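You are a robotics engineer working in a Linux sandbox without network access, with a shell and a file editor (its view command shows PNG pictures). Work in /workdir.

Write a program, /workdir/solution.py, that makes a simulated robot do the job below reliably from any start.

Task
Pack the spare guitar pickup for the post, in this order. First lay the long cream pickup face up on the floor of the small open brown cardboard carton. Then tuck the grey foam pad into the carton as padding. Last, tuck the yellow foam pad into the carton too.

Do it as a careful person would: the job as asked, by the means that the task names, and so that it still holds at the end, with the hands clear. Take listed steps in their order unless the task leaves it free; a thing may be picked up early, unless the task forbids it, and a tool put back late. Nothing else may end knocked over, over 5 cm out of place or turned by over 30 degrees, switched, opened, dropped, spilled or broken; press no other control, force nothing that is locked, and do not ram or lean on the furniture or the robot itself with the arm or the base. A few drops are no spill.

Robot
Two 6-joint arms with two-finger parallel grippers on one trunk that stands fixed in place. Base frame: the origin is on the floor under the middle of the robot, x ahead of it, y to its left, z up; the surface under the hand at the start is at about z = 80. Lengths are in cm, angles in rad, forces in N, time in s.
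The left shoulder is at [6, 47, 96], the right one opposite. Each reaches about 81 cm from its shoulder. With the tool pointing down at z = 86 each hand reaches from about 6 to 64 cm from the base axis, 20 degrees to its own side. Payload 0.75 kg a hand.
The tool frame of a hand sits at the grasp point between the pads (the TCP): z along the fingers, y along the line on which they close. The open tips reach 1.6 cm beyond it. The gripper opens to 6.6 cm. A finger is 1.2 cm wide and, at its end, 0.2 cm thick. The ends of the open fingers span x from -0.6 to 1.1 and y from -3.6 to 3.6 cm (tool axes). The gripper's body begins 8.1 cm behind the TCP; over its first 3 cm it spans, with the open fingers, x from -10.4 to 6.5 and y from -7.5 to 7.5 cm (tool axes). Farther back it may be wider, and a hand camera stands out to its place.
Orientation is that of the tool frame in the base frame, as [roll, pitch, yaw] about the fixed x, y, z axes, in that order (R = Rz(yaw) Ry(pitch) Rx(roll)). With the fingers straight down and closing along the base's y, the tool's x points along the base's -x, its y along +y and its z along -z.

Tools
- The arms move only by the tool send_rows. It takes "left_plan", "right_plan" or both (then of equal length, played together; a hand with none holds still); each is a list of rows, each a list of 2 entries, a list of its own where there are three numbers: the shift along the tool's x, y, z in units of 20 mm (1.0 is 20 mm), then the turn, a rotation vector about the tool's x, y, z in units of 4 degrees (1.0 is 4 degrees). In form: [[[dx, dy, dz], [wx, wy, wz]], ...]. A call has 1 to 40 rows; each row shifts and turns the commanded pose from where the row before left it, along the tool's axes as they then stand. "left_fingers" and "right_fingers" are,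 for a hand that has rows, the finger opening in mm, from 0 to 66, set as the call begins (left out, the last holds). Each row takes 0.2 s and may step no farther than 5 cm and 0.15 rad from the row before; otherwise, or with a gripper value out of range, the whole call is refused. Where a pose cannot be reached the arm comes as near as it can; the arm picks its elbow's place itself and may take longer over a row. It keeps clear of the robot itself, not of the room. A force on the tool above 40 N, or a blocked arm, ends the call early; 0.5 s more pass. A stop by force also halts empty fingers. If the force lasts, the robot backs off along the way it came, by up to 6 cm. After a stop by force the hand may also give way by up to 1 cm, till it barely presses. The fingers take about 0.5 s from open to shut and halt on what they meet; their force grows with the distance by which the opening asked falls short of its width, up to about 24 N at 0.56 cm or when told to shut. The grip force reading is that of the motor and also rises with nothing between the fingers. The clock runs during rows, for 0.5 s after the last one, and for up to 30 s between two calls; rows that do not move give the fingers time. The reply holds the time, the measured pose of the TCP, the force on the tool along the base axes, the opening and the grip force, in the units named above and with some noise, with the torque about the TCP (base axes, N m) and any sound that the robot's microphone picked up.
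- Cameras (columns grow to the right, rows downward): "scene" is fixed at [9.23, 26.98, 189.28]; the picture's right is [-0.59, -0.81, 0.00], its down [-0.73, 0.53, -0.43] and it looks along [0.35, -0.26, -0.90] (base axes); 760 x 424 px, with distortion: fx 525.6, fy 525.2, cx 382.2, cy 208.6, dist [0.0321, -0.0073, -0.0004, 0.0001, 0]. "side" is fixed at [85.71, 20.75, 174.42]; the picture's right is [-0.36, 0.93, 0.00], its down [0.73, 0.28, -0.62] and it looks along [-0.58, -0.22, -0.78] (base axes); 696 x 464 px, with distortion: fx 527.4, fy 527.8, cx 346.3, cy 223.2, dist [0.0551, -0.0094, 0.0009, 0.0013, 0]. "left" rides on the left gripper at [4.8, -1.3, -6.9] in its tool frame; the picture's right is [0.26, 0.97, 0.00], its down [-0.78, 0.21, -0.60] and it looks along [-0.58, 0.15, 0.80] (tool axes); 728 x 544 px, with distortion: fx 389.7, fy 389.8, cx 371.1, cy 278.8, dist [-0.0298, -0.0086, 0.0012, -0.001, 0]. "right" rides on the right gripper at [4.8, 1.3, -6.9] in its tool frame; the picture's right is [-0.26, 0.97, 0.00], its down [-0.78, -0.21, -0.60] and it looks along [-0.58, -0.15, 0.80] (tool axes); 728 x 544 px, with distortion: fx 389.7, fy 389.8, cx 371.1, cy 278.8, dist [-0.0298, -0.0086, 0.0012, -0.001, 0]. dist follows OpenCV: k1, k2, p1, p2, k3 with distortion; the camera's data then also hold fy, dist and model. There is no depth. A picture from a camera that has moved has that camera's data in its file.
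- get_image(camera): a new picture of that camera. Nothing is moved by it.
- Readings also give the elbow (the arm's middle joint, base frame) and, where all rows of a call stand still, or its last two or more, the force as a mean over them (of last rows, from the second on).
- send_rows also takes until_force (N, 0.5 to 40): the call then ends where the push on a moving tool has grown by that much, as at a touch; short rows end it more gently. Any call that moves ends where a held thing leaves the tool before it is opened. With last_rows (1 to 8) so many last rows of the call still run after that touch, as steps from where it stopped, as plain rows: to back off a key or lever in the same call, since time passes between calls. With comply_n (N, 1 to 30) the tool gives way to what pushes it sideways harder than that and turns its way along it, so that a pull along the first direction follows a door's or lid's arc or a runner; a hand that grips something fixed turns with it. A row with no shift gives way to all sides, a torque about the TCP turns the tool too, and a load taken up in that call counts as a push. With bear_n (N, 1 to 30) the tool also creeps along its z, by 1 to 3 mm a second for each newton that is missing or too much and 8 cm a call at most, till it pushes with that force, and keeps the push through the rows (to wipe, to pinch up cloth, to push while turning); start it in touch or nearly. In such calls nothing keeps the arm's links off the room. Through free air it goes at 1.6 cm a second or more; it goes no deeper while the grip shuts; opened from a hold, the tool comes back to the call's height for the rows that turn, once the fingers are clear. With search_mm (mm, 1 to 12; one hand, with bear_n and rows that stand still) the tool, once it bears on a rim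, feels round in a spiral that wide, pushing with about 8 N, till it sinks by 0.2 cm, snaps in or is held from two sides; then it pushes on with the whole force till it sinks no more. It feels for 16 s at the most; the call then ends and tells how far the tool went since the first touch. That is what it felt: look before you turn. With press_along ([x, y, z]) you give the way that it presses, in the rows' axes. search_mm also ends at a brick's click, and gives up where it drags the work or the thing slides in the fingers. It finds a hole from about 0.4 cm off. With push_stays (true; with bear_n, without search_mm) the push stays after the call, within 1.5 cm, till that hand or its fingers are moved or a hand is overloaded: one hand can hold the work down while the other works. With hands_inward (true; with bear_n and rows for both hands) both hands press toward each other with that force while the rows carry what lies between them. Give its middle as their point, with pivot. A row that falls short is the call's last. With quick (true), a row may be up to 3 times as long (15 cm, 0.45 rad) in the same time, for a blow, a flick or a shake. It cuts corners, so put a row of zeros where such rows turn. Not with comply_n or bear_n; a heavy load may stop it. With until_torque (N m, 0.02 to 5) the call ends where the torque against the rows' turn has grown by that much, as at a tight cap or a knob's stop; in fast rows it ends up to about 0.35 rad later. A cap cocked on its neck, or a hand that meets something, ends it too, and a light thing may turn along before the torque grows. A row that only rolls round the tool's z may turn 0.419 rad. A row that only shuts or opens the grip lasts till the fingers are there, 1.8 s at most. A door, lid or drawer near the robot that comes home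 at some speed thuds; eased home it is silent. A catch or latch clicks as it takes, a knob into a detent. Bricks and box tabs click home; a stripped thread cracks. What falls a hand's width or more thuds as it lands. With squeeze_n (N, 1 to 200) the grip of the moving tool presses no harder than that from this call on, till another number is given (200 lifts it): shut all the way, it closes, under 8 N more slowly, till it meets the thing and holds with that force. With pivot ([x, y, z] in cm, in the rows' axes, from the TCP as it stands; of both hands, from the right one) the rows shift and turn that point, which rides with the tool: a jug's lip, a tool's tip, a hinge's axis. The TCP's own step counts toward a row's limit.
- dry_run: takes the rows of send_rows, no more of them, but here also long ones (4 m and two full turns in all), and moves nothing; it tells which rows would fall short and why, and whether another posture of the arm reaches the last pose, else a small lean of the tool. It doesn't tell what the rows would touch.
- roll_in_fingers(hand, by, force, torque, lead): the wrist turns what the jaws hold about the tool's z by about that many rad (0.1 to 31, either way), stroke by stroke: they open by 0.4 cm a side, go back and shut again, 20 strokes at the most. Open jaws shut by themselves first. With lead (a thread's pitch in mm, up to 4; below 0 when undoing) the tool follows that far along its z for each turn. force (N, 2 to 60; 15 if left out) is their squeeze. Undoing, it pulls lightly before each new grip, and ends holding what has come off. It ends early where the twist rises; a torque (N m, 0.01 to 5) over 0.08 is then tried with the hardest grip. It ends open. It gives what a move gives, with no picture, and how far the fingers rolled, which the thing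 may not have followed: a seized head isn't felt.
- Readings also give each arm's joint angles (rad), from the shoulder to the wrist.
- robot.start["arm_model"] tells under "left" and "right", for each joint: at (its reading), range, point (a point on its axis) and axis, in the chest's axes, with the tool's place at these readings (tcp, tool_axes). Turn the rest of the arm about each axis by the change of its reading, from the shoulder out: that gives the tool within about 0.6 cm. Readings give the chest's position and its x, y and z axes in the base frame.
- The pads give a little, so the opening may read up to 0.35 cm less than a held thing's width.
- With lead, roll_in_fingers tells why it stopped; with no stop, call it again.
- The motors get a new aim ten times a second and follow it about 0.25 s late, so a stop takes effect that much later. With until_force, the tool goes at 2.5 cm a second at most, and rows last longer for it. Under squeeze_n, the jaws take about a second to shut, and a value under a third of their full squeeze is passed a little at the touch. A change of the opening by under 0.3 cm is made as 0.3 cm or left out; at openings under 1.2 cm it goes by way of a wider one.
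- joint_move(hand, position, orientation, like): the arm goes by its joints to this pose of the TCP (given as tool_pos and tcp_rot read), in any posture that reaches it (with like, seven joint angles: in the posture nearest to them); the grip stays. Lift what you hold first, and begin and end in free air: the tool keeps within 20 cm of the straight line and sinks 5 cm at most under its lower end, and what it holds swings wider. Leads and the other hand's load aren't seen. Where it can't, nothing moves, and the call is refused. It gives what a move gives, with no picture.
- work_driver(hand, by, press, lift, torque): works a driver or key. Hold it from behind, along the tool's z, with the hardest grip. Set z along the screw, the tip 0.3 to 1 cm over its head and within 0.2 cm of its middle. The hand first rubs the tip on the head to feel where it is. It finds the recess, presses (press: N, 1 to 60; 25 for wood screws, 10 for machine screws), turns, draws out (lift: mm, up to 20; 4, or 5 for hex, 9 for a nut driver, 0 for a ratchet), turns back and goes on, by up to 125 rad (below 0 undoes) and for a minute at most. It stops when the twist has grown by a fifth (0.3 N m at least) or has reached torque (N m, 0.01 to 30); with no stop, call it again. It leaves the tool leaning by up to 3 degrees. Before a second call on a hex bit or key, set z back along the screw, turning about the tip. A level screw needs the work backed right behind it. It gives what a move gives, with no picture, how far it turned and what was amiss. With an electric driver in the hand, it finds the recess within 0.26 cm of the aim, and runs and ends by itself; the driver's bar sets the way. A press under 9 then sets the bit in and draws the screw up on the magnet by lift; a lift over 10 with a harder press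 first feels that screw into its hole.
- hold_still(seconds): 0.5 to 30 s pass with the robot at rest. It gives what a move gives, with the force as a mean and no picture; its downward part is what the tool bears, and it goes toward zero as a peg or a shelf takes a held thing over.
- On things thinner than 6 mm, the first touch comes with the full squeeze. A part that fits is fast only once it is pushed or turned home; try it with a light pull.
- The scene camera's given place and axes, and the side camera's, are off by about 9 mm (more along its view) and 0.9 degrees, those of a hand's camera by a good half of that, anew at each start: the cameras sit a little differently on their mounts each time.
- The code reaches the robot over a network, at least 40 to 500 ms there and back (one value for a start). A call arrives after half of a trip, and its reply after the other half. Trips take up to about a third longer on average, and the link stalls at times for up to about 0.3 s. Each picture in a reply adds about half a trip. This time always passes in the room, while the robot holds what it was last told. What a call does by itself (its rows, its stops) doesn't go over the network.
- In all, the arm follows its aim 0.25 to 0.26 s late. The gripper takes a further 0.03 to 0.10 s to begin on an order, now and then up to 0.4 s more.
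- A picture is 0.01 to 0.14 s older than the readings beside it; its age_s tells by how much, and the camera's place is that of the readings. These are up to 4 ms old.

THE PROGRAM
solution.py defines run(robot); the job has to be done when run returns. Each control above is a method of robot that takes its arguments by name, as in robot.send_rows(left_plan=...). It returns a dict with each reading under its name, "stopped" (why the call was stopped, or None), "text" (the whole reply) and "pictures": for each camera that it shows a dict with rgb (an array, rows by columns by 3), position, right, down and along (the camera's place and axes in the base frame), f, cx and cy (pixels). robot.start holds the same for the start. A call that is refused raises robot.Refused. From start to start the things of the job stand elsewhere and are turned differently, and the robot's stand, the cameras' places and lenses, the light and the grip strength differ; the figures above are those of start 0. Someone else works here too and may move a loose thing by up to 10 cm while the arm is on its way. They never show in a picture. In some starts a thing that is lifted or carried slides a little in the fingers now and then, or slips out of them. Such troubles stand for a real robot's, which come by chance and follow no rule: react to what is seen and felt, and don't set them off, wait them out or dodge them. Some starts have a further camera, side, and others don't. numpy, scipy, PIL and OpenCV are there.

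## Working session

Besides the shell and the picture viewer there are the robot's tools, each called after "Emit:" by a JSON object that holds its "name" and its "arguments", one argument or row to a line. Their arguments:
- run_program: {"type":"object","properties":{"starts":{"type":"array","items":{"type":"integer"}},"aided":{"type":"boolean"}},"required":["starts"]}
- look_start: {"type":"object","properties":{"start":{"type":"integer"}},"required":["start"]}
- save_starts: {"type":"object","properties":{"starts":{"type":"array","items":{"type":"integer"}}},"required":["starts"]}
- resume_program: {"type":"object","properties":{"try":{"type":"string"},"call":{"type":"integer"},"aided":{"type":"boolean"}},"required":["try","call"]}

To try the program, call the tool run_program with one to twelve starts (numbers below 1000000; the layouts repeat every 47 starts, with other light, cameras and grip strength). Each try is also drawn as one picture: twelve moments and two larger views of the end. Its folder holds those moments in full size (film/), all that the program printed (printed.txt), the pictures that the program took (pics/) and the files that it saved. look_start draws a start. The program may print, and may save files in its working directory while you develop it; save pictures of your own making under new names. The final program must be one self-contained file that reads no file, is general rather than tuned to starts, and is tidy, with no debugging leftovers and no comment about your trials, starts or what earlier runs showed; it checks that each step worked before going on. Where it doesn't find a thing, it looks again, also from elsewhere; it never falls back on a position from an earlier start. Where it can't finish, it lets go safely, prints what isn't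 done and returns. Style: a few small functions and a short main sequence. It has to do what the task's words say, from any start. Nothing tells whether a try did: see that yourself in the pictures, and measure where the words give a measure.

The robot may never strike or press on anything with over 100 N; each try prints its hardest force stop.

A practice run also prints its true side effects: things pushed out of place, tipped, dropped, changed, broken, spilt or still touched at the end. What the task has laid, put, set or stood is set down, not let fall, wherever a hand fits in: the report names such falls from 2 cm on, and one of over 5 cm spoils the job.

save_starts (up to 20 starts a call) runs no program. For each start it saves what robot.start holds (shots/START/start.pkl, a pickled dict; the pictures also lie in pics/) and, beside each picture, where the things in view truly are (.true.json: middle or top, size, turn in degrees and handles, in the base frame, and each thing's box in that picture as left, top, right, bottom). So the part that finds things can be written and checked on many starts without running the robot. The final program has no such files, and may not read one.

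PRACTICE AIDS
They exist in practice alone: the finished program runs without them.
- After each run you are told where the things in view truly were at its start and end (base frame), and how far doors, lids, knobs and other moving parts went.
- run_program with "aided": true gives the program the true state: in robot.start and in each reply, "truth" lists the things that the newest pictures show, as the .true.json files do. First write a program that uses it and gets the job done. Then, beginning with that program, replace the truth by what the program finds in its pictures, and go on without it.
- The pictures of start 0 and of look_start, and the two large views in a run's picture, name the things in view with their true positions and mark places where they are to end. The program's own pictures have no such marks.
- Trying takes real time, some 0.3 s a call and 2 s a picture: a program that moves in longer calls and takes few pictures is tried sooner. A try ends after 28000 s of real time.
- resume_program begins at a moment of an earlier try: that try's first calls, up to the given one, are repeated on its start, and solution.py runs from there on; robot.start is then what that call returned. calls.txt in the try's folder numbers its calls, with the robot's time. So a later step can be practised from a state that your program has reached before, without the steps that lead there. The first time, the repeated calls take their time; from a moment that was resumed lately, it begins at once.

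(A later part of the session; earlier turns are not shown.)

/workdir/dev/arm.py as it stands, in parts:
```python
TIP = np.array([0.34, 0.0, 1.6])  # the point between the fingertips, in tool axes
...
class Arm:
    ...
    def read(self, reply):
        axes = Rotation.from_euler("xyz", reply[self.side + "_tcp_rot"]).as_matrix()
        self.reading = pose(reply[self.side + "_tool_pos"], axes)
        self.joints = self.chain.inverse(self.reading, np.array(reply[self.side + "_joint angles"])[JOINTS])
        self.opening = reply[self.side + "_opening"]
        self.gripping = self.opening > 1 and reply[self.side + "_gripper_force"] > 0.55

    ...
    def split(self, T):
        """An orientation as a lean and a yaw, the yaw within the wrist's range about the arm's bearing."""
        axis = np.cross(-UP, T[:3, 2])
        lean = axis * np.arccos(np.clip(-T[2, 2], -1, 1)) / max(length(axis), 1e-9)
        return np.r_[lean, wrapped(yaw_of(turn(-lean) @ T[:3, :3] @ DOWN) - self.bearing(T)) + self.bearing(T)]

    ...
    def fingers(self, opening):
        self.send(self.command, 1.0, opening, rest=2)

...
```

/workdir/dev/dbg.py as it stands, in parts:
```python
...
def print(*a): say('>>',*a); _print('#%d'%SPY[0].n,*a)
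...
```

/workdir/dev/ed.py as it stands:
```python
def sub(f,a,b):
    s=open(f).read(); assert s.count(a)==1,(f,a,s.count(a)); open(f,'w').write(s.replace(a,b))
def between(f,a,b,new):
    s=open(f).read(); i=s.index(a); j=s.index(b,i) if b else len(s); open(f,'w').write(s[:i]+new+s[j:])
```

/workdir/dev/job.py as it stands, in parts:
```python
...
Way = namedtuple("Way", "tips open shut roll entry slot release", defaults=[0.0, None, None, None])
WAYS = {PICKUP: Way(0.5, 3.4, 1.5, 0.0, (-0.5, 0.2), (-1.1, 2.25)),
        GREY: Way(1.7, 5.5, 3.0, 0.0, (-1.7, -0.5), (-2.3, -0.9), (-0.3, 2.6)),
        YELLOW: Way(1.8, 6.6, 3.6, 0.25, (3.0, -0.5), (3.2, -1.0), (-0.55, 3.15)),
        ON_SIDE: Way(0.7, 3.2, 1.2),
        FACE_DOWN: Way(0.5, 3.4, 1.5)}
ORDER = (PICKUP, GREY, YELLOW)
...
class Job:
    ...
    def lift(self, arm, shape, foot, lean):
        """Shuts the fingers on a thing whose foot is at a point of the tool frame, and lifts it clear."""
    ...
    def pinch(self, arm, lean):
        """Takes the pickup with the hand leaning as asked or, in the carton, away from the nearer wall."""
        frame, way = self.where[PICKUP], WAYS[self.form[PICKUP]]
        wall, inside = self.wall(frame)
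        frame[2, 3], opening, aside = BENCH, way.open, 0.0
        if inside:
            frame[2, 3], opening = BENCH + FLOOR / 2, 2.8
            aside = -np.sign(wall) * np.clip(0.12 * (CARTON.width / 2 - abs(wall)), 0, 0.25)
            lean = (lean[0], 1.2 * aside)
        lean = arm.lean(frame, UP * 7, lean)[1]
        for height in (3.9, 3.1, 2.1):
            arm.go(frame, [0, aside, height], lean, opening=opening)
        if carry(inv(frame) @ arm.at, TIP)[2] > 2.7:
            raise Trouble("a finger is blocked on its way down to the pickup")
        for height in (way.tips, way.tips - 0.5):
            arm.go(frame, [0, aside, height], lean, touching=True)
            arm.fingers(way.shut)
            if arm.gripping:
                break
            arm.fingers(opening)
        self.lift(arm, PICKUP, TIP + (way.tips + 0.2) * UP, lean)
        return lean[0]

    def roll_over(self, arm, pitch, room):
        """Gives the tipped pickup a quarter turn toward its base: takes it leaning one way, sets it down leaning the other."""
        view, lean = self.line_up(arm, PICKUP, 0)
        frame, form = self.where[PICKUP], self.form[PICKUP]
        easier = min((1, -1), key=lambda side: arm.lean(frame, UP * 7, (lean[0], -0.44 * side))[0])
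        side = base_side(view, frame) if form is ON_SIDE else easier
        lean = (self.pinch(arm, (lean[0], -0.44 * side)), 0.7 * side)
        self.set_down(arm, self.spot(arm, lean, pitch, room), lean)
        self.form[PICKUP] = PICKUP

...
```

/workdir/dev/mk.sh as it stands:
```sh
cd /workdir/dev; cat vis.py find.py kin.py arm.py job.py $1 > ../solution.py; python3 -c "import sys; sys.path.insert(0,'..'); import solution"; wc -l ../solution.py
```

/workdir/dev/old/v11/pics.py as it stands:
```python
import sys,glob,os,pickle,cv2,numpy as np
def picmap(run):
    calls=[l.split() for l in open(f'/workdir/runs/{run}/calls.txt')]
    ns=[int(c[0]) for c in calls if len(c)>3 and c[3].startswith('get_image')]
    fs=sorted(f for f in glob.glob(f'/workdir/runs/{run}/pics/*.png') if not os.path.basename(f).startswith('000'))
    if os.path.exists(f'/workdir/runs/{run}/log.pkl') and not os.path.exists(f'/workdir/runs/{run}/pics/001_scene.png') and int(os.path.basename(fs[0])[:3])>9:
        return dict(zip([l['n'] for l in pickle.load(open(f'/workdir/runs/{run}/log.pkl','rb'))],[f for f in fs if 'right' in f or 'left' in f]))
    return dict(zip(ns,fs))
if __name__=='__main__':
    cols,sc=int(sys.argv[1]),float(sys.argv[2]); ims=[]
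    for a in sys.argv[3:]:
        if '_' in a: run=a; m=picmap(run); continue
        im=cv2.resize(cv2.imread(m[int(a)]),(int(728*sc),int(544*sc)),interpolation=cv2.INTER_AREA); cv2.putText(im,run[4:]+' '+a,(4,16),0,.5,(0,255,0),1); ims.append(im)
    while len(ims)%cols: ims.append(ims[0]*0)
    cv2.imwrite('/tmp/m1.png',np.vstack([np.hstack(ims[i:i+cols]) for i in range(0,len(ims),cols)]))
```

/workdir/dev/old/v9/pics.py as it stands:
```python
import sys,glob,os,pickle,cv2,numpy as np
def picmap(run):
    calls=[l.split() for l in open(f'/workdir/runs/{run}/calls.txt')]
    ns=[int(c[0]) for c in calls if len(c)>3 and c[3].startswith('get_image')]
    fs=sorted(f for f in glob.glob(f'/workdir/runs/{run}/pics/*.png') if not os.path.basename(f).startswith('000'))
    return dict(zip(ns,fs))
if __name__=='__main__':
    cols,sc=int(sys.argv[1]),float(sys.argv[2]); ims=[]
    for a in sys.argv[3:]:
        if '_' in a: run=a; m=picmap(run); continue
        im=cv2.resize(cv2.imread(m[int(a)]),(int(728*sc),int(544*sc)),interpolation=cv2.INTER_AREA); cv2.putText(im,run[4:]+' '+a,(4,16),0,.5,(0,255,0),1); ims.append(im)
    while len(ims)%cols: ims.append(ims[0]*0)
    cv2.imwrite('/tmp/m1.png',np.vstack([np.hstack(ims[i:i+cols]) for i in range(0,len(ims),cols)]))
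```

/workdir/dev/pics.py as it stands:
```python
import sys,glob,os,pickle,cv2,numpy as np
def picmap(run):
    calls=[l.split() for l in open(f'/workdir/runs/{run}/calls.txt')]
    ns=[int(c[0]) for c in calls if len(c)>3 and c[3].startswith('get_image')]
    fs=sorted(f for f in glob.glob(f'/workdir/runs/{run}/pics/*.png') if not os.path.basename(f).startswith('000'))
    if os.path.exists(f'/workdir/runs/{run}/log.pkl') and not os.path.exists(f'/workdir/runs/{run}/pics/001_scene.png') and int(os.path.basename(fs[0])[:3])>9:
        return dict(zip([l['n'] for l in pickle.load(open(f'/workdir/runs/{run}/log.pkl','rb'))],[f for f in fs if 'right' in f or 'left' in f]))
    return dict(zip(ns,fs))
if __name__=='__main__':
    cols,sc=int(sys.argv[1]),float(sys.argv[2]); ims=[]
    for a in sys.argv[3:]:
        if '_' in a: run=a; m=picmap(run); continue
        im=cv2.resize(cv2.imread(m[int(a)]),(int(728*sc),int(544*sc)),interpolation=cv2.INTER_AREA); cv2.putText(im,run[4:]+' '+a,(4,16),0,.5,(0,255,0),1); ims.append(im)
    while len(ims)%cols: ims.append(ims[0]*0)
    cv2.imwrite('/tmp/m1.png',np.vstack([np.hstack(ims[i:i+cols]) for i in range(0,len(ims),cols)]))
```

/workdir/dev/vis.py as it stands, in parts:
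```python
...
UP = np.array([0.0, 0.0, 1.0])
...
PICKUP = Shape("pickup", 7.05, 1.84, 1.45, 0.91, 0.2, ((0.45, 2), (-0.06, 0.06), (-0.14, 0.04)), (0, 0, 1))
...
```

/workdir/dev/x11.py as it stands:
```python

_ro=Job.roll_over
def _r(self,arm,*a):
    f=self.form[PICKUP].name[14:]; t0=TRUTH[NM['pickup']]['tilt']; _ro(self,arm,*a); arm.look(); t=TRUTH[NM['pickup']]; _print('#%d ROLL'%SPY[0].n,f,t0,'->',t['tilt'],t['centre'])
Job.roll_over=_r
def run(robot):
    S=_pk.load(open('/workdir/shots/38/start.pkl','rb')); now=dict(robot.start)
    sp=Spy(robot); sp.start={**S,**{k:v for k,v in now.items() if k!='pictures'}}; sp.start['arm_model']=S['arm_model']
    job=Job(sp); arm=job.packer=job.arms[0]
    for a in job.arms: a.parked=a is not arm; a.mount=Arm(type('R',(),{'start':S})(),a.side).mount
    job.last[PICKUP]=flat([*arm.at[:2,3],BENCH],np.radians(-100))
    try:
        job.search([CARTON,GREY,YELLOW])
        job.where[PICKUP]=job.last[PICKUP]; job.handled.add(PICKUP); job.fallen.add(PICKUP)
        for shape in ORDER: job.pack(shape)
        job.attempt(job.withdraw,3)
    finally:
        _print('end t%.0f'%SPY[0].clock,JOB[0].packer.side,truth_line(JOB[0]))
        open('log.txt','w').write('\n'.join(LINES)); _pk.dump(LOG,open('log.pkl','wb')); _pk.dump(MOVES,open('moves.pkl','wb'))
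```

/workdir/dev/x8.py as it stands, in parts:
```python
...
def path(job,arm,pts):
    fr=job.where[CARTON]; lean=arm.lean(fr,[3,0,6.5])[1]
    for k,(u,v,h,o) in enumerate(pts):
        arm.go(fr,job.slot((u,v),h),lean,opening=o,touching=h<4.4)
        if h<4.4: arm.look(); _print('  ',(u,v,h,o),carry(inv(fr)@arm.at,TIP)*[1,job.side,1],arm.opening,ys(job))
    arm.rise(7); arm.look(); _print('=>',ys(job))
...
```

Emit:
{"name": "resume_program", "arguments": {
  "try": "044_start38",
  "call": 40,
  "aided": true
}}

```text
start 38: the program ran to its end; ended at 605 s after 380 calls; force stops 0; side effects: spare pickup tipped; spare pickup was dropped, not set down; picture: runs/045_start38/film.png
truly, at the start (base frame, cm): cream spare pickup middle [34.5, 0.4, 80.7], turned -85.0 degrees; screw box top [33.5, 20.4, 80.4], turned -23.0 degrees; grey foam cleaning pad middle [39.5, 40.0, 81.4]; open screw carton middle [33.5, 20.4, 81.8], turned -23.0 degrees; yellow foam wax applicator middle [46.2, 8.9, 81.4]; rubber stamp middle [55.0, -46.0, 83.9], turned -90.0 degrees; ink pad lid middle [53.5, -56.5, 81.4], turned to -0.0 degrees (shut 0.0, open 115.0); black ink pad middle [53.7, -56.5, 80.6], turned -90.0 degrees; nine volt battery middle [31.5, 29.9, 80.8], turned -90.0 degrees; maple finish sample middle [62.0, -28.0, 80.6], turned -86.0 degrees; mahogany offcut middle [63.0, -69.0, 82.2], turned -90.0 degrees; open wax tin middle [71.0, -45.0, 81.0], turned -105.0 degrees; sanding block middle [71.0, -56.0, 81.5], turned 0.0 degrees; first tuning peg middle [59.8, 38.5, 83.3], turned to 0.0 degrees (shut 0.0, open 360.0); second tuning peg middle [59.8, 35.1, 83.3], turned to 0.0 degrees (shut 0.0, open 360.0); first string post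 middle [62.9, 38.5, 85.7], turned to 0.0 degrees (shut 0.0, open 360.0)
truly, at the end (base frame, cm): cream spare pickup middle [31.4, -6.3, 80.7], turned -140.0 degrees; screw box top [33.3, 20.4, 80.4], turned -24.0 degrees; grey foam cleaning pad middle [31.0, 20.8, 81.8]; open screw carton middle [33.3, 20.4, 81.8], turned -24.0 degrees; yellow foam wax applicator middle [36.0, 18.3, 81.8]; nine volt battery middle [31.5, 29.9, 80.8], turned -90.0 degrees; ink pad lid middle [53.5, -56.5, 81.4], turned to -0.0 degrees (shut 0.0, open 115.0); rubber stamp middle [55.0, -46.0, 83.9], turned -90.0 degrees; black ink pad middle [53.7, -56.5, 80.6], turned -90.0 degrees; first tuning peg middle [59.8, 38.5, 83.3], turned to 0.0 degrees (shut 0.0, open 360.0); second tuning peg middle [59.8, 35.1, 83.3], turned to 0.0 degrees (shut 0.0, open 360.0); first string post middle [62.9, 38.5, 85.7], turned to 0.0 degrees (shut 0.0, open 360.0); third tuning peg middle [59.8, 31.7, 83.3], turned to 0.0 degrees (shut 0.0, open 360.0)
truly, parts that move: ink pad lid turns from 0 (shut) to 115 (open) degrees: -0 at the start, -0 to -0 on the way, -0 at the end; first tuning peg turns from 0 (shut) to 360 (open) degrees: 0 at the start, 0 to 0 on the way, 0 at the end; second tuning peg turns from 0 (shut) to 360 (open) degrees: 0 at the start, 0 to 0 on the way, 0 at the end; first string post turns from 0 (shut) to 360 (open) degrees: 0 at the start, 0 to 0 on the way, 0 at the end; third tuning peg turns from 0 (shut) to 360 (open) degrees: 0 at the start, 0 to 0 on the way, 0 at the end; second string post turns from 0 (shut) to 360 (open) degrees: 0 at the start, 0 to 0 on the way, 0 at the end; third string post turns from 0 (shut) to 360 (open) degrees: 0 at the start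, 0 to 0 on the way, 0 at the end; sixth tuning peg turns from 0 (shut) to 360 (open) degrees: -0 at the start, -0 to -0 on the way, -0 at the end
#20 Trying again: the pickup is not where it was
#45 Trying again: the pickup is not in the fingers
#67 Trying again: the pickup is not in the fingers
#89 Trying again: the pickup is not in the fingers
#111 Trying again: the pickup is not in the fingers
#133 Trying again: the pickup is not in the fingers
#155 Trying again: the pickup is not in the fingers
#177 Trying again: the pickup is not in the fingers
#199 Trying again: the pickup is not in the fingers
#221 Trying again: the pickup is not in the fingers
#243 Trying again: the pickup is not in the fingers
#265 Trying again: the pickup is not in the fingers
#287 Trying again: the pickup is not in the fingers
#309 Trying again: the pickup is not in the fingers
end t605 left TRUTH carton [33.3 20.4] -24 z81.8 | grey [-2.26 -0.57] z81.8 yaw0 top83.2  | yell [ 3.32 -0.82] z81.8 yaw0 top83.2
```

```bash
cd /workdir/dev; awk -F'[# ]' '$2>=34 && $2<=68' ../runs/045_start38/log.txt | cut -c1-220; python3 pics.py 3 0.7 045_start38 37 43 45 59 65 67
```

```text
#34 t112    fit rec pickup on its face [35.74 -4.82 80.19] yaw 54 tilt 3.4 e1.00 s0.97 seen1.00 col1.00
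#35 t114    r to [35.74 -4.82 84.49] err [-0.16 -0.01 -0.09] rot 0.2 tilt 0 F [3. 4. 6.] o 3.4 0.0
#36 t114    fit rec pickup on its face [35.75 -4.71 80.05] yaw 54 tilt 1.3 e1.00 s0.98 seen1.00 col0.94
#36 t114 == pinch right 
#37 t116    r to [35.75 -4.71 83.9 ] err [ 0.21  0.3  -0.03] rot 0.3 tilt 26 F [-18. -16.   1.] o 3.4 0.0
#38 t117    r to [35.75 -4.71 83.1 ] err [0.08 0.19 0.13] rot 0.1 tilt 26 F [2. 2. 5.] o 3.4 0.0
#39 t118    r to [35.75 -4.71 82.1 ] err [ 0.04 -0.02 -0.03] rot 0.3 tilt 26 F [3. 4. 7.] o 3.4 0.0
#40 t119    r to [35.75 -4.71 80.5 ] err [-0.01 -0.09  0.14] rot 0.2 tilt 26 F [1. 0. 8.] o 3.38 0.1
#43 t122    hold pickup [-0.68  0.14 -0.06] [ 1. -1. -1.] e0.27 s0.51 col0.00 in_hand [0.34 0.   2.3 ] true [ 0.08 -0.04  1.67] 180
#44 t125    r to [35.64 -4.61 86.  ] err [0.4  0.18 0.49] rot 0.9 tilt 27 F [ 6.  6. -7.] o 1.55 0.0
#45 t125 >> Trying again: the pickup is not in the fingers
#45 t125 == recover
#46 t126    r to [36.05 -4.43 88.  ] err [-0.04  0.03 -0.04] rot 0.3 tilt 26 F [-1. -2. -9.] o 1.55 0.1
#46 t126 == survey pickup
#47 t130    r to [ 23.99 -50.   100.  ] err [-0.14  0.43  0.5 ] rot 1.6 tilt 0 F [11. -1.  5.] o 6.59 0.1
#48 t133    l to [30.6  20.81 91.44] err [ 0.2  -0.21  0.04] rot 0.4 tilt 0 F [-9. 10. -3.] o 6.61 0.2
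#49 t133    fit rec carton [32.97 20.04 80.46] yaw -18 tilt 0.2 e1.00 s1.00 seen1.00 col0.98
#49 t133    fit rec pickup None
#49 t133    lying pickup None droop [6.06 1.87 0.  ] TRUTH carton [33.5 20.4] -23 z81.8
#49 t133 == fetch pickup
#50 t137    l to [ 23.99  50.   100.  ] err [-0.19 -0.11 -0.12] rot 0.7 tilt 0 F [  2.  -1. -10.] o 6.61 0.1
#53 t142    r to [35.32 -6.61 91.  ] err [0.03 0.02 0.01] rot 0.4 tilt 0 F [ -9. -14.  -1.] o 6.59 0.0
#54 t142    fit rec pickup on its face [35.4 -5.4 80.7] yaw 54 tilt 6.1 e1.00 s0.91 seen1.00 col1.00
#54 t142 == roll_over right  
#55 t144    r to [35.4 -5.4 87.7] err [-0.   -0.15 -0.01] rot 0.3 tilt 0 F [2. 2. 6.] o 6.59 0.0
#56 t144    fit rec pickup on its face [35.36 -5.12 80.47] yaw 54 tilt 5.6 e1.00 s0.95 seen1.00 col1.00
#57 t146    r to [35.36 -5.12 84.77] err [-0.02 -0.05  0.09] rot 0.2 tilt 0 F [3. 3. 6.] o 3.38 0.1
#58 t146    fit rec pickup on its face [35.44 -4.91 80.12] yaw 54 tilt 1.9 e0.95 s1.00 seen1.00 col0.97
#58 t146 == pinch right 
#59 t148    r to [35.44 -4.91 83.9 ] err [ 0.02 -0.01  0.06] rot 0.3 tilt 26 F [-16. -15.   0.] o 3.38 0.1
#60 t149    r to [35.44 -4.91 83.1 ] err [0.19 0.03 0.06] rot 0.6 tilt 26 F [4. 5. 6.] o 3.38 0.1
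#61 t150    r to [35.44 -4.91 82.1 ] err [-0.01 -0.08  0.07] rot 0.2 tilt 26 F [4. 2. 5.] o 3.38 0.1
#62 t152    r to [35.44 -4.91 80.5 ] err [ 0.03 -0.02  0.15] rot 0.1 tilt 26 F [-11. -12.   6.] o 3.37 0.0
#65 t155    hold pickup [-0.74  0.19 -0.04] [ 0. -1. -1.] e0.27 s0.50 col0.00 in_hand [0.34 0.   2.3 ] true [0.13 0.13 1.67] 180
#66 t157    r to [35.39 -4.75 86.  ] err [-0.18 -0.02  0.09] rot 0.6 tilt 27 F [-1. -1. -9.] o 1.46 0.0
#67 t157 >> Trying again: the pickup is not in the fingers
#67 t157 == recover
#68 t159    r to [35.22 -4.78 88.  ] err [0.08 0.11 0.02] rot 0.1 tilt 27 F [ 6.  6. -6.] o 1.46 0.1
#68 t159 == survey pickupTraceback (most recent call last):
  File "/workdir/dev/pics.py", line 13, in <module>
    im=cv2.resize(cv2.imread(m[int(a)]),(int(728*sc),int(544*sc)),interpolation=cv2.INTER_AREA); cv2.putText(im,run[4:]+' '+a,(4,16),0,.5,(0,255,0),1); ims.append(im)
                             ~^^^^^^^^
KeyError: 37
```

View /tmp/m1.png

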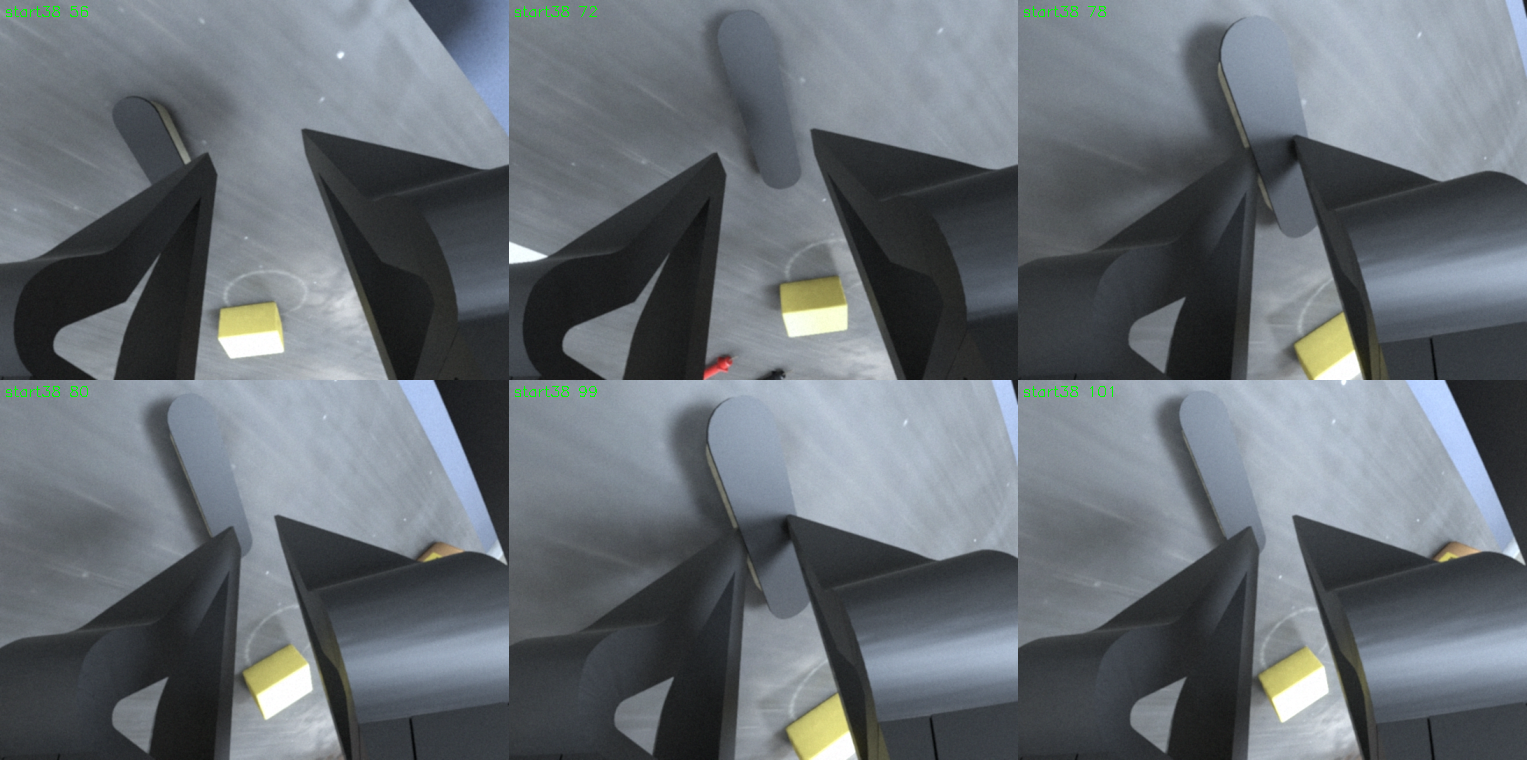

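```bash
cd /workdir/dev; python3 - <<'EOF'
import pickle,glob,cv2,numpy as np,os
for run,ns in (('045_start38',(43,65,87,109)),('044_start38',(78,99,141,162)),('044_start2',(48,194,240))):
    L=pickle.load(open(f'../runs/{run}/log.pkl','rb'))
    print(run,[(l['n'],l['opening']) for l in L if l['n'] in ns])
fs=sorted(f for f in glob.glob('../runs/045_start38/pics/*.png') if ('right' in f or 'left' in f) and not os.path.basename(f).startswith('000'))
L=pickle.load(open('../runs/045_start38/log.pkl','rb')); print(len(fs),len(L))
m=dict(zip([l['n'] for l in L][::-1],fs[::-1]))
import pics
m2=pics.picmap('044_start2')
ims=[cv2.imread(m[n])[0:400,200:560] for n in (43,65,87,109)]+[cv2.imread(m2[n])[0:400,200:560] for n in (48,194,240,240)]
cv2.imwrite('/tmp/m1.png',np.vstack([np.hstack(ims[:4]),np.hstack(ims[4:])]))
EOF
awk -F'[# ]' '$2>=44 && $2<=58' ../runs/044_start2/log.txt | cut -c1-220; grep -h "hold pickup.* 180$" ../runs/0[23]*/log.txt ../runs/04[0-3]*/log.txt | cut -c1-150
```

```text
045_start38 [(43, 1.84), (65, 1.73), (87, 1.85), (109, 1.91)]
044_start38 [(78, 1.55), (99, 1.71), (141, 1.76), (162, 1.8)]
044_start2 [(48, 2.16), (194, 2.1), (240, 2.13)]
116 115
#44 t75    r to [ 31.16 -22.37  83.1 ] err [0.2  0.04 0.06] rot 0.3 tilt 26 F [5. 1. 6.] o 3.39 0.1
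#45 t76    r to [ 31.16 -22.37  82.1 ] err [-0.09 -0.09  0.02] rot 0.3 tilt 26 F [4. 1. 8.] o 3.39 0.0
#46 t77    r to [ 31.16 -22.37  80.65] err [-0.06 -0.02  0.27] rot 0.3 tilt 26 F [-9. -9. 13.] o 3.36 0.2
#48 t79    hold pickup [-0.5  -0.21  1.06] [-19.  -0.   0.] e0.50 s0.68 col0.00 in_hand [0.34 0.   2.45] true [ 0.36 -0.22  1.49] 180
#49 t82    r to [ 31.05 -22.3   86.  ] err [0.14 0.34 0.04] rot 0.7 tilt 26 F [ -2.  -1. -12.] o 2.01 20.5
#50 t82    hold pickup [-0.44  0.04  0.9 ] [-2. -4. -0.] e0.55 s0.29 col0.00 in_hand [0.34 0.   2.45] true [ 0.27 -0.32  1.7 ] 170
#50 t82 == spot right   
#50 t82    spot [ 35.5 -35. ] 22.141001539806343
#50 t82 == set_down right  
#51 t86    r to [ 35.29 -34.49  86.15] err [-0.01  0.01 -0.04] rot 0.5 tilt 40 F [ 2. -0.  4.] o 2.01 19.6
#52 t88    r to [ 35.29 -34.49  81.85] err [ 0.01 -0.09 -0.01] rot 0.6 tilt 40 F [2. 5. 5.] o 2.01 20.0
#53 t89    r to [ 35.29 -34.49  80.55] err [ 0.12 -0.07  0.37] rot 0.6 tilt 40 F [-0.  2. 13.] o 2.01 19.9
#55 t90    pic o 3.24 TRUTH carton [ 44.7 -25.7] -58 z81.8 [[35.8, -34.5, 81.0], 96]
#56 t93    r to [ 34.67 -32.96  82.  ] err [ 0.04 -0.01  0.12] rot 0.5 tilt 40 F [ -1.  -3. -10.] o 3.39 0.1
#57 t95    r to [ 34.72 -32.98  88.  ] err [-0.04 -0.03  0.07] rot 0.3 tilt 40 F [ -1.  -3. -11.] o 3.39 0.1
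#162 t189    hold pickup [-0.17 -0.27  0.01] [-17.  -2.   0.] e0.27 s0.46 col0.00 in_hand [0.34 0.   2.45] true [ 0.11 -0.03  1.72] 180
#181 t213    hold pickup [-0.92 -0.44  1.02] [-11.  -4.  -1.] e0.45 s0.50 col0.00 in_hand [0.34 0.   2.45] true [ 0.25 -0.21  1.61] 180
#78 t111    hold pickup [-0.3   0.21  1.18] [ 6. -4.  1.] e0.32 s0.39 col0.00 in_hand [0.34 0.   2.45] true [0.51 0.15 1.54] 180
#104 t152    hold pickup [-0.62 -0.01  0.13] [ 0.  0. -3.] e0.23 s0.42 col0.00 in_hand [0.34 0.   2.45] true [ 0.33 -0.16  1.52] 180
#123 t236    hold pickup [-0.77 -0.16  1.11] [ 2. -1.  0.] e0.14 s0.34 col0.00 in_hand [0.34 0.   2.45] true [0.15 0.09 1.17] 180
#46 t115    hold pickup [ 0.29 -0.28 -0.6 ] [-2.  5. -1.] e0.27 s0.42 col0.00 in_hand [0.34 0.   2.45] true [-0.17 -0.82  2.45] 180
#66 t142    hold pickup [-0.11 -0.07  1.29] [ 2. -1.  0.] e0.14 s0.58 col0.00 in_hand [0.34 0.   2.45] true [-0.1  -0.23  1.76] 180
```

View /tmp/m1.png

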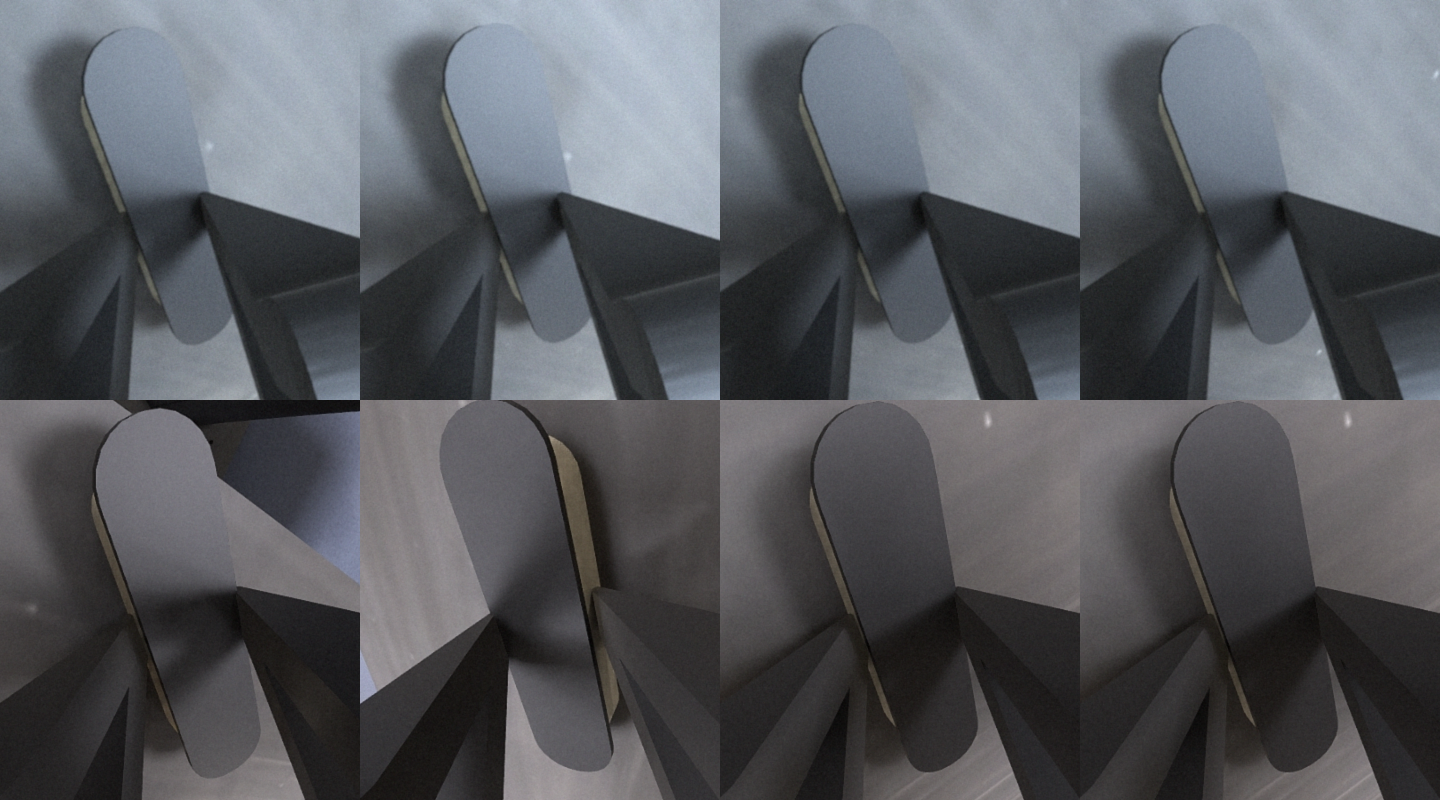

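```bash
cd /workdir/dev; python3 - <<'EOF'
from ed import *
sub('job.py','''        frame, way = self.where[PICKUP], WAYS[self.form[PICKUP]]
''','''        frame, form = self.where[PICKUP], self.form[PICKUP]
        way = WAYS[form]
''')
sub('job.py', '''            if arm.gripping:
                break
            arm.fingers(opening)
        self.lift(arm, PICKUP, TIP + (way.tips + 0.2) * UP, lean)''', '''            if arm.gripping and arm.opening > form.width - 0.1:
                break
            arm.fingers(opening)
        self.lift(arm, PICKUP, TIP + 0.8 * UP, lean)''')
sub('job.py','FACE_DOWN: Way(0.5, 3.4, 1.5)','FACE_DOWN: Way(0.3, 3.4, 1.5)')
EOF
python3 - <<'EOF'
import pickle,glob,re
for f in sorted(glob.glob('/workdir/runs/0[34]*/log.txt')):
    t=open(f).read().split('\n'); L=None
    for i,l in enumerate(t):
        if '== pinch' in l:
            h=next((x for x in t[i:i+12] if 'hold pickup' in x),None)
            if not h: continue
            if L is None: L={l['n']:l['opening'] for l in pickle.load(open(f.replace('log.txt','log.pkl'),'rb'))}
            n=int(h.split()[0][1:]); j=t.index(h)
            if 'start38' not in f: print(f[14:27],n,L[n],h.split()[-1],t[j+1].split(' o ')[-1][:60])
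EOF
sh mk.sh "dbg.py x11.py"
```

```text
040_start117/ 50 1.47 116 1.47 9.4
042_start105/ 24 2.14 179 #25 t75 TEXT clock: 75.1
042_start105/ 46 1.58 180 1.49 0.1
042_start105/ 66 2.14 180 2.01 28.0
042_start105/ 92 1.46 117 1.46 14.9
043_start105/ 24 2.11 179 2.01 29.8
043_start105/ 50 1.74 98 1.46 13.7
044_start11/l 67 1.46 113 1.46 11.7
044_start19/l 46 1.45 116 1.45 17.5
044_start19/l 137 1.45 117 1.45 16.5
044_start2/lo 48 2.16 180 2.01 20.5
044_start2/lo 75 1.8 98 #76 t118 TEXT clock: 117.8
044_start2/lo 94 1.47 116 1.47 10.1
044_start2/lo 144 1.77 99 1.47 11.8
044_start2/lo 194 2.1 180 2.01 19.6
044_start2/lo 221 1.47 117 #222 t324 TEXT clock: 324.4
044_start2/lo 240 2.13 180 2.01 19.9
044_start2/lo 267 1.8 98 1.44 14.0
1215 ../solution.py
```

Emit:
{"name": "resume_program", "arguments": {
  "try": "044_start38",
  "call": 40,
  "aided": true
}}

```text
start 38: the program ran to its end; ended at 544 s after 323 calls; force stops 0; side effects: none; picture: runs/046_start38/film.png
truly, at the start (base frame, cm): cream spare pickup middle [34.5, 0.4, 80.7], turned -85.0 degrees; screw box top [33.5, 20.4, 80.4], turned -23.0 degrees; grey foam cleaning pad middle [39.5, 40.0, 81.4]; open screw carton middle [33.5, 20.4, 81.8], turned -23.0 degrees; yellow foam wax applicator middle [46.2, 8.9, 81.4]; rubber stamp middle [55.0, -46.0, 83.9], turned -90.0 degrees; ink pad lid middle [53.5, -56.5, 81.4], turned to -0.0 degrees (shut 0.0, open 115.0); black ink pad middle [53.7, -56.5, 80.6], turned -90.0 degrees; nine volt battery middle [31.5, 29.9, 80.8], turned -90.0 degrees; maple finish sample middle [62.0, -28.0, 80.6], turned -86.0 degrees; mahogany offcut middle [63.0, -69.0, 82.2], turned -90.0 degrees; open wax tin middle [71.0, -45.0, 81.0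], turned -105.0 degrees; sanding block middle [71.0, -56.0, 81.5], turned 0.0 degrees; first tuning peg middle [59.8, 38.5, 83.3], turned to 0.0 degrees (shut 0.0, open 360.0); second tuning peg middle [59.8, 35.1, 83.3], turned to 0.0 degrees (shut 0.0, open 360.0); first string post middle [62.9, 38.5, 85.7], turned to 0.0 degrees (shut 0.0, open 360.0)
truly, at the end (base frame, cm): cream spare pickup middle [32.9, 22.6, 81.1], turned -23.0 degrees; screw box top [33.0, 20.1, 80.4], turned -23.0 degrees; grey foam cleaning pad middle [30.5, 19.9, 81.8]; open screw carton middle [33.0, 20.1, 81.8], turned -23.0 degrees; yellow foam wax applicator middle [35.7, 18.0, 81.8]; nine volt battery middle [31.5, 29.9, 80.8], turned -90.0 degrees; ink pad lid middle [53.5, -56.5, 81.4], turned to -0.0 degrees (shut 0.0, open 115.0); rubber stamp middle [55.0, -46.0, 83.9], turned -90.0 degrees; black ink pad middle [53.7, -56.5, 80.6], turned -90.0 degrees; first tuning peg middle [59.8, 38.5, 83.3], turned to 0.0 degrees (shut 0.0, open 360.0); second tuning peg middle [59.8, 35.1, 83.3], turned to 0.0 degrees (shut 0.0, open 360.0); third tuning peg middle [59.8, 31.7, 83.3], turned to 0.0 degrees (shut 0.0, open 360.0)
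truly, parts that move: ink pad lid turns from 0 (shut) to 115 (open) degrees: -0 at the start, -0 to -0 on the way, -0 at the end; first tuning peg turns from 0 (shut) to 360 (open) degrees: 0 at the start, 0 to 0 on the way, 0 at the end; second tuning peg turns from 0 (shut) to 360 (open) degrees: 0 at the start, 0 to 0 on the way, 0 at the end; first string post turns from 0 (shut) to 360 (open) degrees: 0 at the start, 0 to 0 on the way, 0 at the end; third tuning peg turns from 0 (shut) to 360 (open) degrees: 0 at the start, 0 to 0 on the way, 0 at the end; sixth tuning peg turns from 0 (shut) to 360 (open) degrees: -0 at the start, -0 to -0 on the way, -0 at the end; fifth tuning peg turns from 0 (shut) to 360 (open) degrees: -0 at the start, -0 to -0 on the way, -0 at the end; fourth string post turns from 0 (shut) to 360 (open) degrees: -0 at the start, -0 to -0 on the way, -0 at the end
#20 Trying again: the pickup is not where it was
#56 ROLL face 180 -> 96 [30.2, -3.7, 81.0]
#80 Trying again: the right arm stopped: it cannot go any further
#112 Trying again: the right arm stopped: it cannot go any further
#144 Trying again: the right arm stopped: it cannot go any further
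#176 Trying again: the right arm stopped: it cannot go any further
#213 ROLL side 96 -> 0 [28.4, 7.5, 80.7]
end t544 left TRUTH carton [33.  20.1] -23 z81.8 | pick [-1.07  2.26] z81.1 yaw0 top81.9 0 | grey [-2.22 -1.16] z81.8 yaw-1 top83.2  | yell [ 3.31 -0.88] z81.8 yaw2 top83.2
```

```bash
cd /workdir/dev; awk -F'[# ]' '($2>=40 && $2<=112) || ($2>=196 && $2<=214)' ../runs/046_start38/log.txt | grep -v "fit rec\|lying\|== survey\|== fetch"| cut -c1-260; grep -A12 "#80 .*TEXT" ../runs/046_start38/log.txt | cut -c1-400
```

```text
#40 t123    r to [35.71 -4.73 80.3 ] err [-0.01 -0.01  0.33] rot 0.2 tilt 26 F [-2. -5. 10.] o 3.37 0.1
#43 t127    r to [35.71 -4.73 79.8 ] err [-0.15  0.15  0.84] rot 0.8 tilt 26 F [ 4.  1. 17.] o 3.28 0.0
#46 t130    hold pickup [-0.6   0.03  0.13] [ 0. -1. -1.] e0.27 s0.39 col0.00 in_hand [0.34 0.   2.4 ] true [ 0.09 -0.01  1.3 ] 179
#47 t132    r to [35.64 -4.52 86.  ] err [0.19 0.07 0.36] rot 0.6 tilt 27 F [-2. -1. -8.] o 1.96 23.8
#48 t132    hold pickup [0. 0. 0.] [0. 0. 0.] e0.00 s0.00 col0.00 in_hand [0.34 0.   2.4 ] true [0.04 0.02 1.57] 168
#48 t132 == spot right   
#48 t132    spot [31.  -3.5] 81.96933221021729
#48 t132 == set_down right  
#49 t137    r to [30.49 -3.43 86.11] err [-0.05  0.27 -0.09] rot 0.6 tilt 40 F [ 1. -0.  3.] o 1.96 24.1
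#50 t139    r to [30.49 -3.43 81.81] err [-0.13 -0.25 -0.07] rot 0.3 tilt 40 F [-0.  1.  8.] o 1.96 23.6
#51 t140    r to [30.49 -3.43 80.51] err [0.22 0.07 1.22] rot 0.8 tilt 40 F [ -8. -16.  19.] o 1.96 24.0
#53 t142    pic o 3.37 TRUTH carton [33.5 20.4] -23 z81.8 [[30.2, -3.7, 81.0], 96]
#54 t145    r to [28.82 -3.19 82.  ] err [-0.   -0.01  0.06] rot 0.6 tilt 40 F [  4.  13. -10.] o 3.37 0.1
#55 t147    r to [28.82 -3.2  88.  ] err [-0.31 -0.12 -0.07] rot 0.7 tilt 40 F [  1.  -2. -10.] o 3.37 0.0
#57 t152    r to [ 23.99 -50.   100.  ] err [0.26 0.07 0.32] rot 1.2 tilt 0 F [-9.  3. -9.] o 6.55 0.1
#58 t156    l to [31.35 -1.02 91.  ] err [ 0.17  0.15 -0.2 ] rot 0.7 tilt 0 F [-12.  24.  -4.] o 6.61 0.1
#60 t161    l to [ 23.99  50.   100.  ] err [-0.35 -0.24 -0.03] rot 0.8 tilt 0 F [ 3. -1. -7.] o 6.61 0.0
#63 t166    r to [29.57 -5.98 91.9 ] err [0.38 0.05 0.1 ] rot 0.8 tilt 0 F [ -8. -18.  -4.] o 6.55 0.0
#64 t166 == roll_over right  
#65 t169    r to [30.69 -4.81 87.52] err [ 0.04 -0.03 -0.08] rot 0.5 tilt 0 F [1. 3. 6.] o 6.55 0.0
#67 t170    r to [30.64 -4.26 84.05] err [ 0.03  0.02 -0.1 ] rot 0.4 tilt 0 F [4. 4. 6.] o 3.17 0.1
#68 t170 == pinch right 
#69 t173    r to [30.56 -4.32 83.9 ] err [0.29 0.17 0.14] rot 0.7 tilt 26 F [-15. -18.   1.] o 3.17 0.0
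#70 t174    r to [30.56 -4.32 83.1 ] err [ 0.22 -0.    0.13] rot 0.2 tilt 26 F [3. 5. 6.] o 3.17 0.1
#71 t175    r to [30.56 -4.32 82.1 ] err [ 0.07 -0.02  0.01] rot 0.2 tilt 26 F [4. 4. 5.] o 3.17 0.0
#72 t176    r to [30.56 -4.32 80.7 ] err [ 0.03 -0.04  0.01] rot 0.1 tilt 26 F [3. 3. 5.] o 3.17 0.1
#75 t179    hold pickup [0.38 0.35 0.19] [28. -3.  2.] e0.68 s0.97 col0.53 in_hand [0.34 0.   2.4 ] true [-0.28  0.07  0.95] 118
#76 t182    r to [30.48 -4.38 86.  ] err [-0.09  0.22 -0.33] rot 0.2 tilt 26 F [ -1.  -2. -10.] o 1.46 15.4
#77 t182    hold pickup [0.39 0.36 0.18] [28. -3.  2.] e0.68 s0.96 col0.49 in_hand [0.34 0.   2.4 ] true [-0.36  0.1   0.95] 118
#77 t182 == spot right   
#77 t182    spot [29.5  7. ] 86.06741541899797
#77 t182 == set_down right  
#78 t186    r to [28.99  7.04 86.11] err [-0.25 -0.12 -0.45] rot 0.6 tilt 40 F [ -4. -28.  -0.] o 1.46 16.5
#79 t188    r to [28.99  7.04 81.81] err [-0.21 -0.16 -0.38] rot 0.4 tilt 40 F [ -3. -11.   6.] o 1.46 16.2
#80 t189 TEXT clock: 188.7
#80 t189    r to [28.99  7.04 80.51] err [-0.2  -0.16  0.91] rot 0.5 tilt 40 F [-2. -8.  8.] o 1.46 15.6
#80 t189 >> Trying again: the right arm stopped: it cannot go any further
#80 t189 == recover
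#81 t191    r to [28.79  6.87 88.  ] err [-0.09 -0.06 -0.42] rot 0.7 tilt 40 F [ -0.  -0. -11.] o 1.46 15.8
#81 t191 == set_down right  
#82 t194    r to [30.9  -4.37 86.22] err [ 0.11 -0.12 -0.3 ] rot 0.1 tilt 26 F [-15. -16.  -1.] o 1.46 16.0
#83 t196    r to [30.9  -4.37 81.92] err [0.08 0.2  0.1 ] rot 0.5 tilt 26 F [4. 2. 4.] o 1.46 15.6
#84 t197    r to [30.9  -4.37 80.62] err [-0.01  0.13 -0.01] rot 0.2 tilt 26 F [4. 3. 5.] o 1.46 15.9
#86 t199    pic o 3.31 TRUTH carton [33.5 20.4] -23 z81.8 [[30.8, -3.6, 81.0], 96]
#87 t202    r to [30.69 -4.21 88.  ] err [-0.05  0.18  0.46] rot 1.0 tilt 27 F [-1. -2. -9.] o 3.46 0.1
#88 t203    r to [30.64 -4.02 88.46] err [0.   0.02 0.06] rot 0.2 tilt 27 F [ 0. -0. -9.] o 3.46 0.1
#89 t207    r to [ 23.99 -50.   100.  ] err [-0.12  0.04  0.61] rot 2.4 tilt 0 F [12. -1.  5.] o 6.61 0.0
#90 t210    l to [30.6  20.78 91.43] err [ 0.14 -0.05  0.02] rot 0.4 tilt 0 F [-9. 11. -3.] o 6.61 0.0
#92 t214    l to [ 23.99  50.   100.  ] err [-0.18 -0.32  0.08] rot 0.8 tilt 0 F [ 2. -2. -9.] o 6.61 0.1
#95 t219    r to [30.17 -6.79 91.  ] err [-0.11 -0.11  0.06] rot 0.2 tilt 0 F [ -9. -18.  -3.] o 6.61 0.0
#96 t219 == roll_over right  
#97 t221    r to [31.22 -4.72 87.46] err [-0.15  0.06  0.05] rot 0.3 tilt 0 F [ -8. -15.   1.] o 6.61 0.1
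#99 t223    r to [31.23 -4.48 84.51] err [-0.09 -0.05 -0.04] rot 0.2 tilt 0 F [3. 3. 6.] o 3.2 0.1
#100 t223 == pinch right 
#101 t225    r to [31.19 -4.3  83.9 ] err [ 0.25  0.06 -0.1 ] rot 0.4 tilt 26 F [-16. -18.   0.] o 3.2 0.1
#102 t226    r to [31.19 -4.3  83.1 ] err [ 0.12 -0.05 -0.07] rot 0.3 tilt 26 F [2. 4. 6.] o 3.2 0.0
#103 t227    r to [31.19 -4.3  82.1 ] err [ 0.03 -0.03  0.07] rot 0.2 tilt 26 F [3. 3. 6.] o 3.2 0.1
#104 t228    r to [31.19 -4.3  80.7 ] err [-0.11  0.02 -0.03] rot 0.2 tilt 26 F [6. 2. 9.] o 3.2 0.1
#107 t231    hold pickup [ 0.36  0.37 -0.04] [28. -3.  2.] e0.59 s0.97 col0.54 in_hand [0.34 0.   2.4 ] true [-0.27  0.11  1.17] 117
#108 t234    r to [30.98 -4.17 86.  ] err [0.19 0.08 0.14] rot 0.2 tilt 26 F [ 4.  6. -8.] o 1.46 14.7
#109 t234    hold pickup [ 0.38  0.36 -0.31] [28. -3.  2.] e0.68 s0.92 col0.56 in_hand [0.34 0.   2.4 ] true [-0.27  0.16  1.28] 117
#109 t234 == spot right   
#109 t234    spot [29.5  7. ] 86.06741541899797
#109 t234 == set_down right  
#110 t238    r to [28.99  7.04 86.11] err [-0.08 -0.05 -0.25] rot 0.5 tilt 40 F [ -3. -16.   2.] o 1.46 15.4
#111 t240    r to [28.99  7.04 81.81] err [-0.12 -0.1  -0.02] rot 0.4 tilt 40 F [-0.  2.  7.] o 1.46 15.1
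#112 t241 TEXT clock: 241.2
#112 t241    r to [28.99  7.04 80.51] err [-0.05 -0.05  1.21] rot 0.3 tilt 40 F [ -3. -25.   9.] o 1.46 15.1
#112 t241 >> Trying again: the right arm stopped: it cannot go any further
#112 t241 == recover
#196 t381 == pinch right 
#197 t383    r to [32.06 -4.3  83.9 ] err [-0.13  0.12 -0.1 ] rot 0.1 tilt 26 F [-13. -15.   1.] o 3.2 0.0
#198 t384    r to [32.06 -4.3  83.1 ] err [-0.07 -0.02 -0.12] rot 0.3 tilt 26 F [4. 4. 6.] o 3.2 0.0
#199 t385    r to [32.06 -4.3  82.1 ] err [-0.01  0.06 -0.06] rot 0.3 tilt 26 F [0. 1. 5.] o 3.2 0.0
#200 t387    r to [32.06 -4.3  80.7 ] err [ 0.06 -0.04  0.16] rot 0.2 tilt 26 F [4. 4. 6.] o 3.2 0.0
#203 t390    hold pickup [ 0.48  0.35 -0.91] [23. -9.  4.] e0.64 s0.89 col0.49 in_hand [0.34 0.   2.4 ] true [-0.26 -0.01  1.52] 101
#204 t392    r to [32.1  -4.27 86.  ] err [ 0.1  -0.14 -0.17] rot 0.4 tilt 26 F [  2.   3. -10.] o 1.46 16.8
#205 t392    hold pickup [ 0.27  0.39 -0.23] [29. -2.  2.] e0.64 s0.97 col0.54 in_hand [0.34 0.   2.4 ] true [-0.27  0.22  1.29] 118
#205 t392 == spot right   
#205 t392    spot [29.5  7. ] 86.06741541899797
#205 t392 == set_down right  
#206 t397    r to [28.99  7.04 86.11] err [-0.17  0.05  0.38] rot 1.3 tilt 40 F [ -3. -29.   0.] o 1.46 16.1
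#207 t398    r to [28.99  7.04 81.81] err [-0.24  0.01  0.16] rot 0.7 tilt 40 F [1. 6. 4.] o 1.46 16.2
#208 t400    r to [28.99  7.04 80.51] err [0.1  0.36 1.26] rot 1.2 tilt 40 F [ -5. -24.  10.] o 1.46 16.5
#210 t402    pic o 3.42 TRUTH carton [33.5 20.4] -23 z81.8 [[28.4, 7.5, 81.1], 25]
#211 t405    r to [27.31  7.15 82.  ] err [-0.02  0.02  0.19] rot 0.6 tilt 40 F [ 6. 26. -6.] o 3.44 0.0
#212 t407    r to [27.29  7.17 88.  ] err [-0.15 -0.07  0.29] rot 0.6 tilt 40 F [ 0. -2. -9.] o 3.44 0.1
#214 t412    r to [ 23.99 -50.   100.  ] err [-0.04 -0.3  -0.06] rot 0.3 tilt 0 F [-9.  4. -8.] o 6.61 0.1
#80 t189 TEXT clock: 188.7
left_tool_pos: [24.02, 49.68, 101.88]
left_tcp_rot: [-3.072, 0.103, 2.697]
left_ft_force: [3.0, 0.8, -0.9]
left_ft_torque: [-0.01, -0.07, 0.0]
left_opening: 6.61
left_gripper_force: 0.0
left_joint angles: [-0.279, -0.616, 0.0, 2.26, 0.12, 1.468, -0.74]
left_elbow: [-6.0, 43.61, 123.89]
right_tool_pos: [27.79, 7.28, 82.65]
right_tcp_rot: [-2.449, -0.004, -1.634]
right_ft_force: [-2.4, 
#80 t189    r to [28.99  7.04 80.51] err [-0.2  -0.16  0.91] rot 0.5 tilt 40 F [-2. -8.  8.] o 1.46 15.6
```

```bash
cd /workdir/dev; grep -n "out of reach" -r ../runs/*/log.txt | cut -c1-500 | head; sed -n 116,123p ../runs/046_start38/calls.txt; cat > ../solution.py <<'EOF'
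def run(robot):
    print(robot.start['text'])
EOF
```

```text
../runs/035_start85/log.txt:153:left hand out of reach, approached as far as the arm can: row 11 (row 11: the arm would meet the other 
../runs/035_start85/log.txt:171:left hand out of reach, approached as far as the arm can: row 11 (row 11: the arm would meet the other a
116 181.5 s send_rows
117 181.6 s get_image
118 186.0 s send_rows
119 187.8 s send_rows
120 188.7 s send_rows
121 191.3 s send_rows
122 194.3 s send_rows
123 195.9 s send_rows
```

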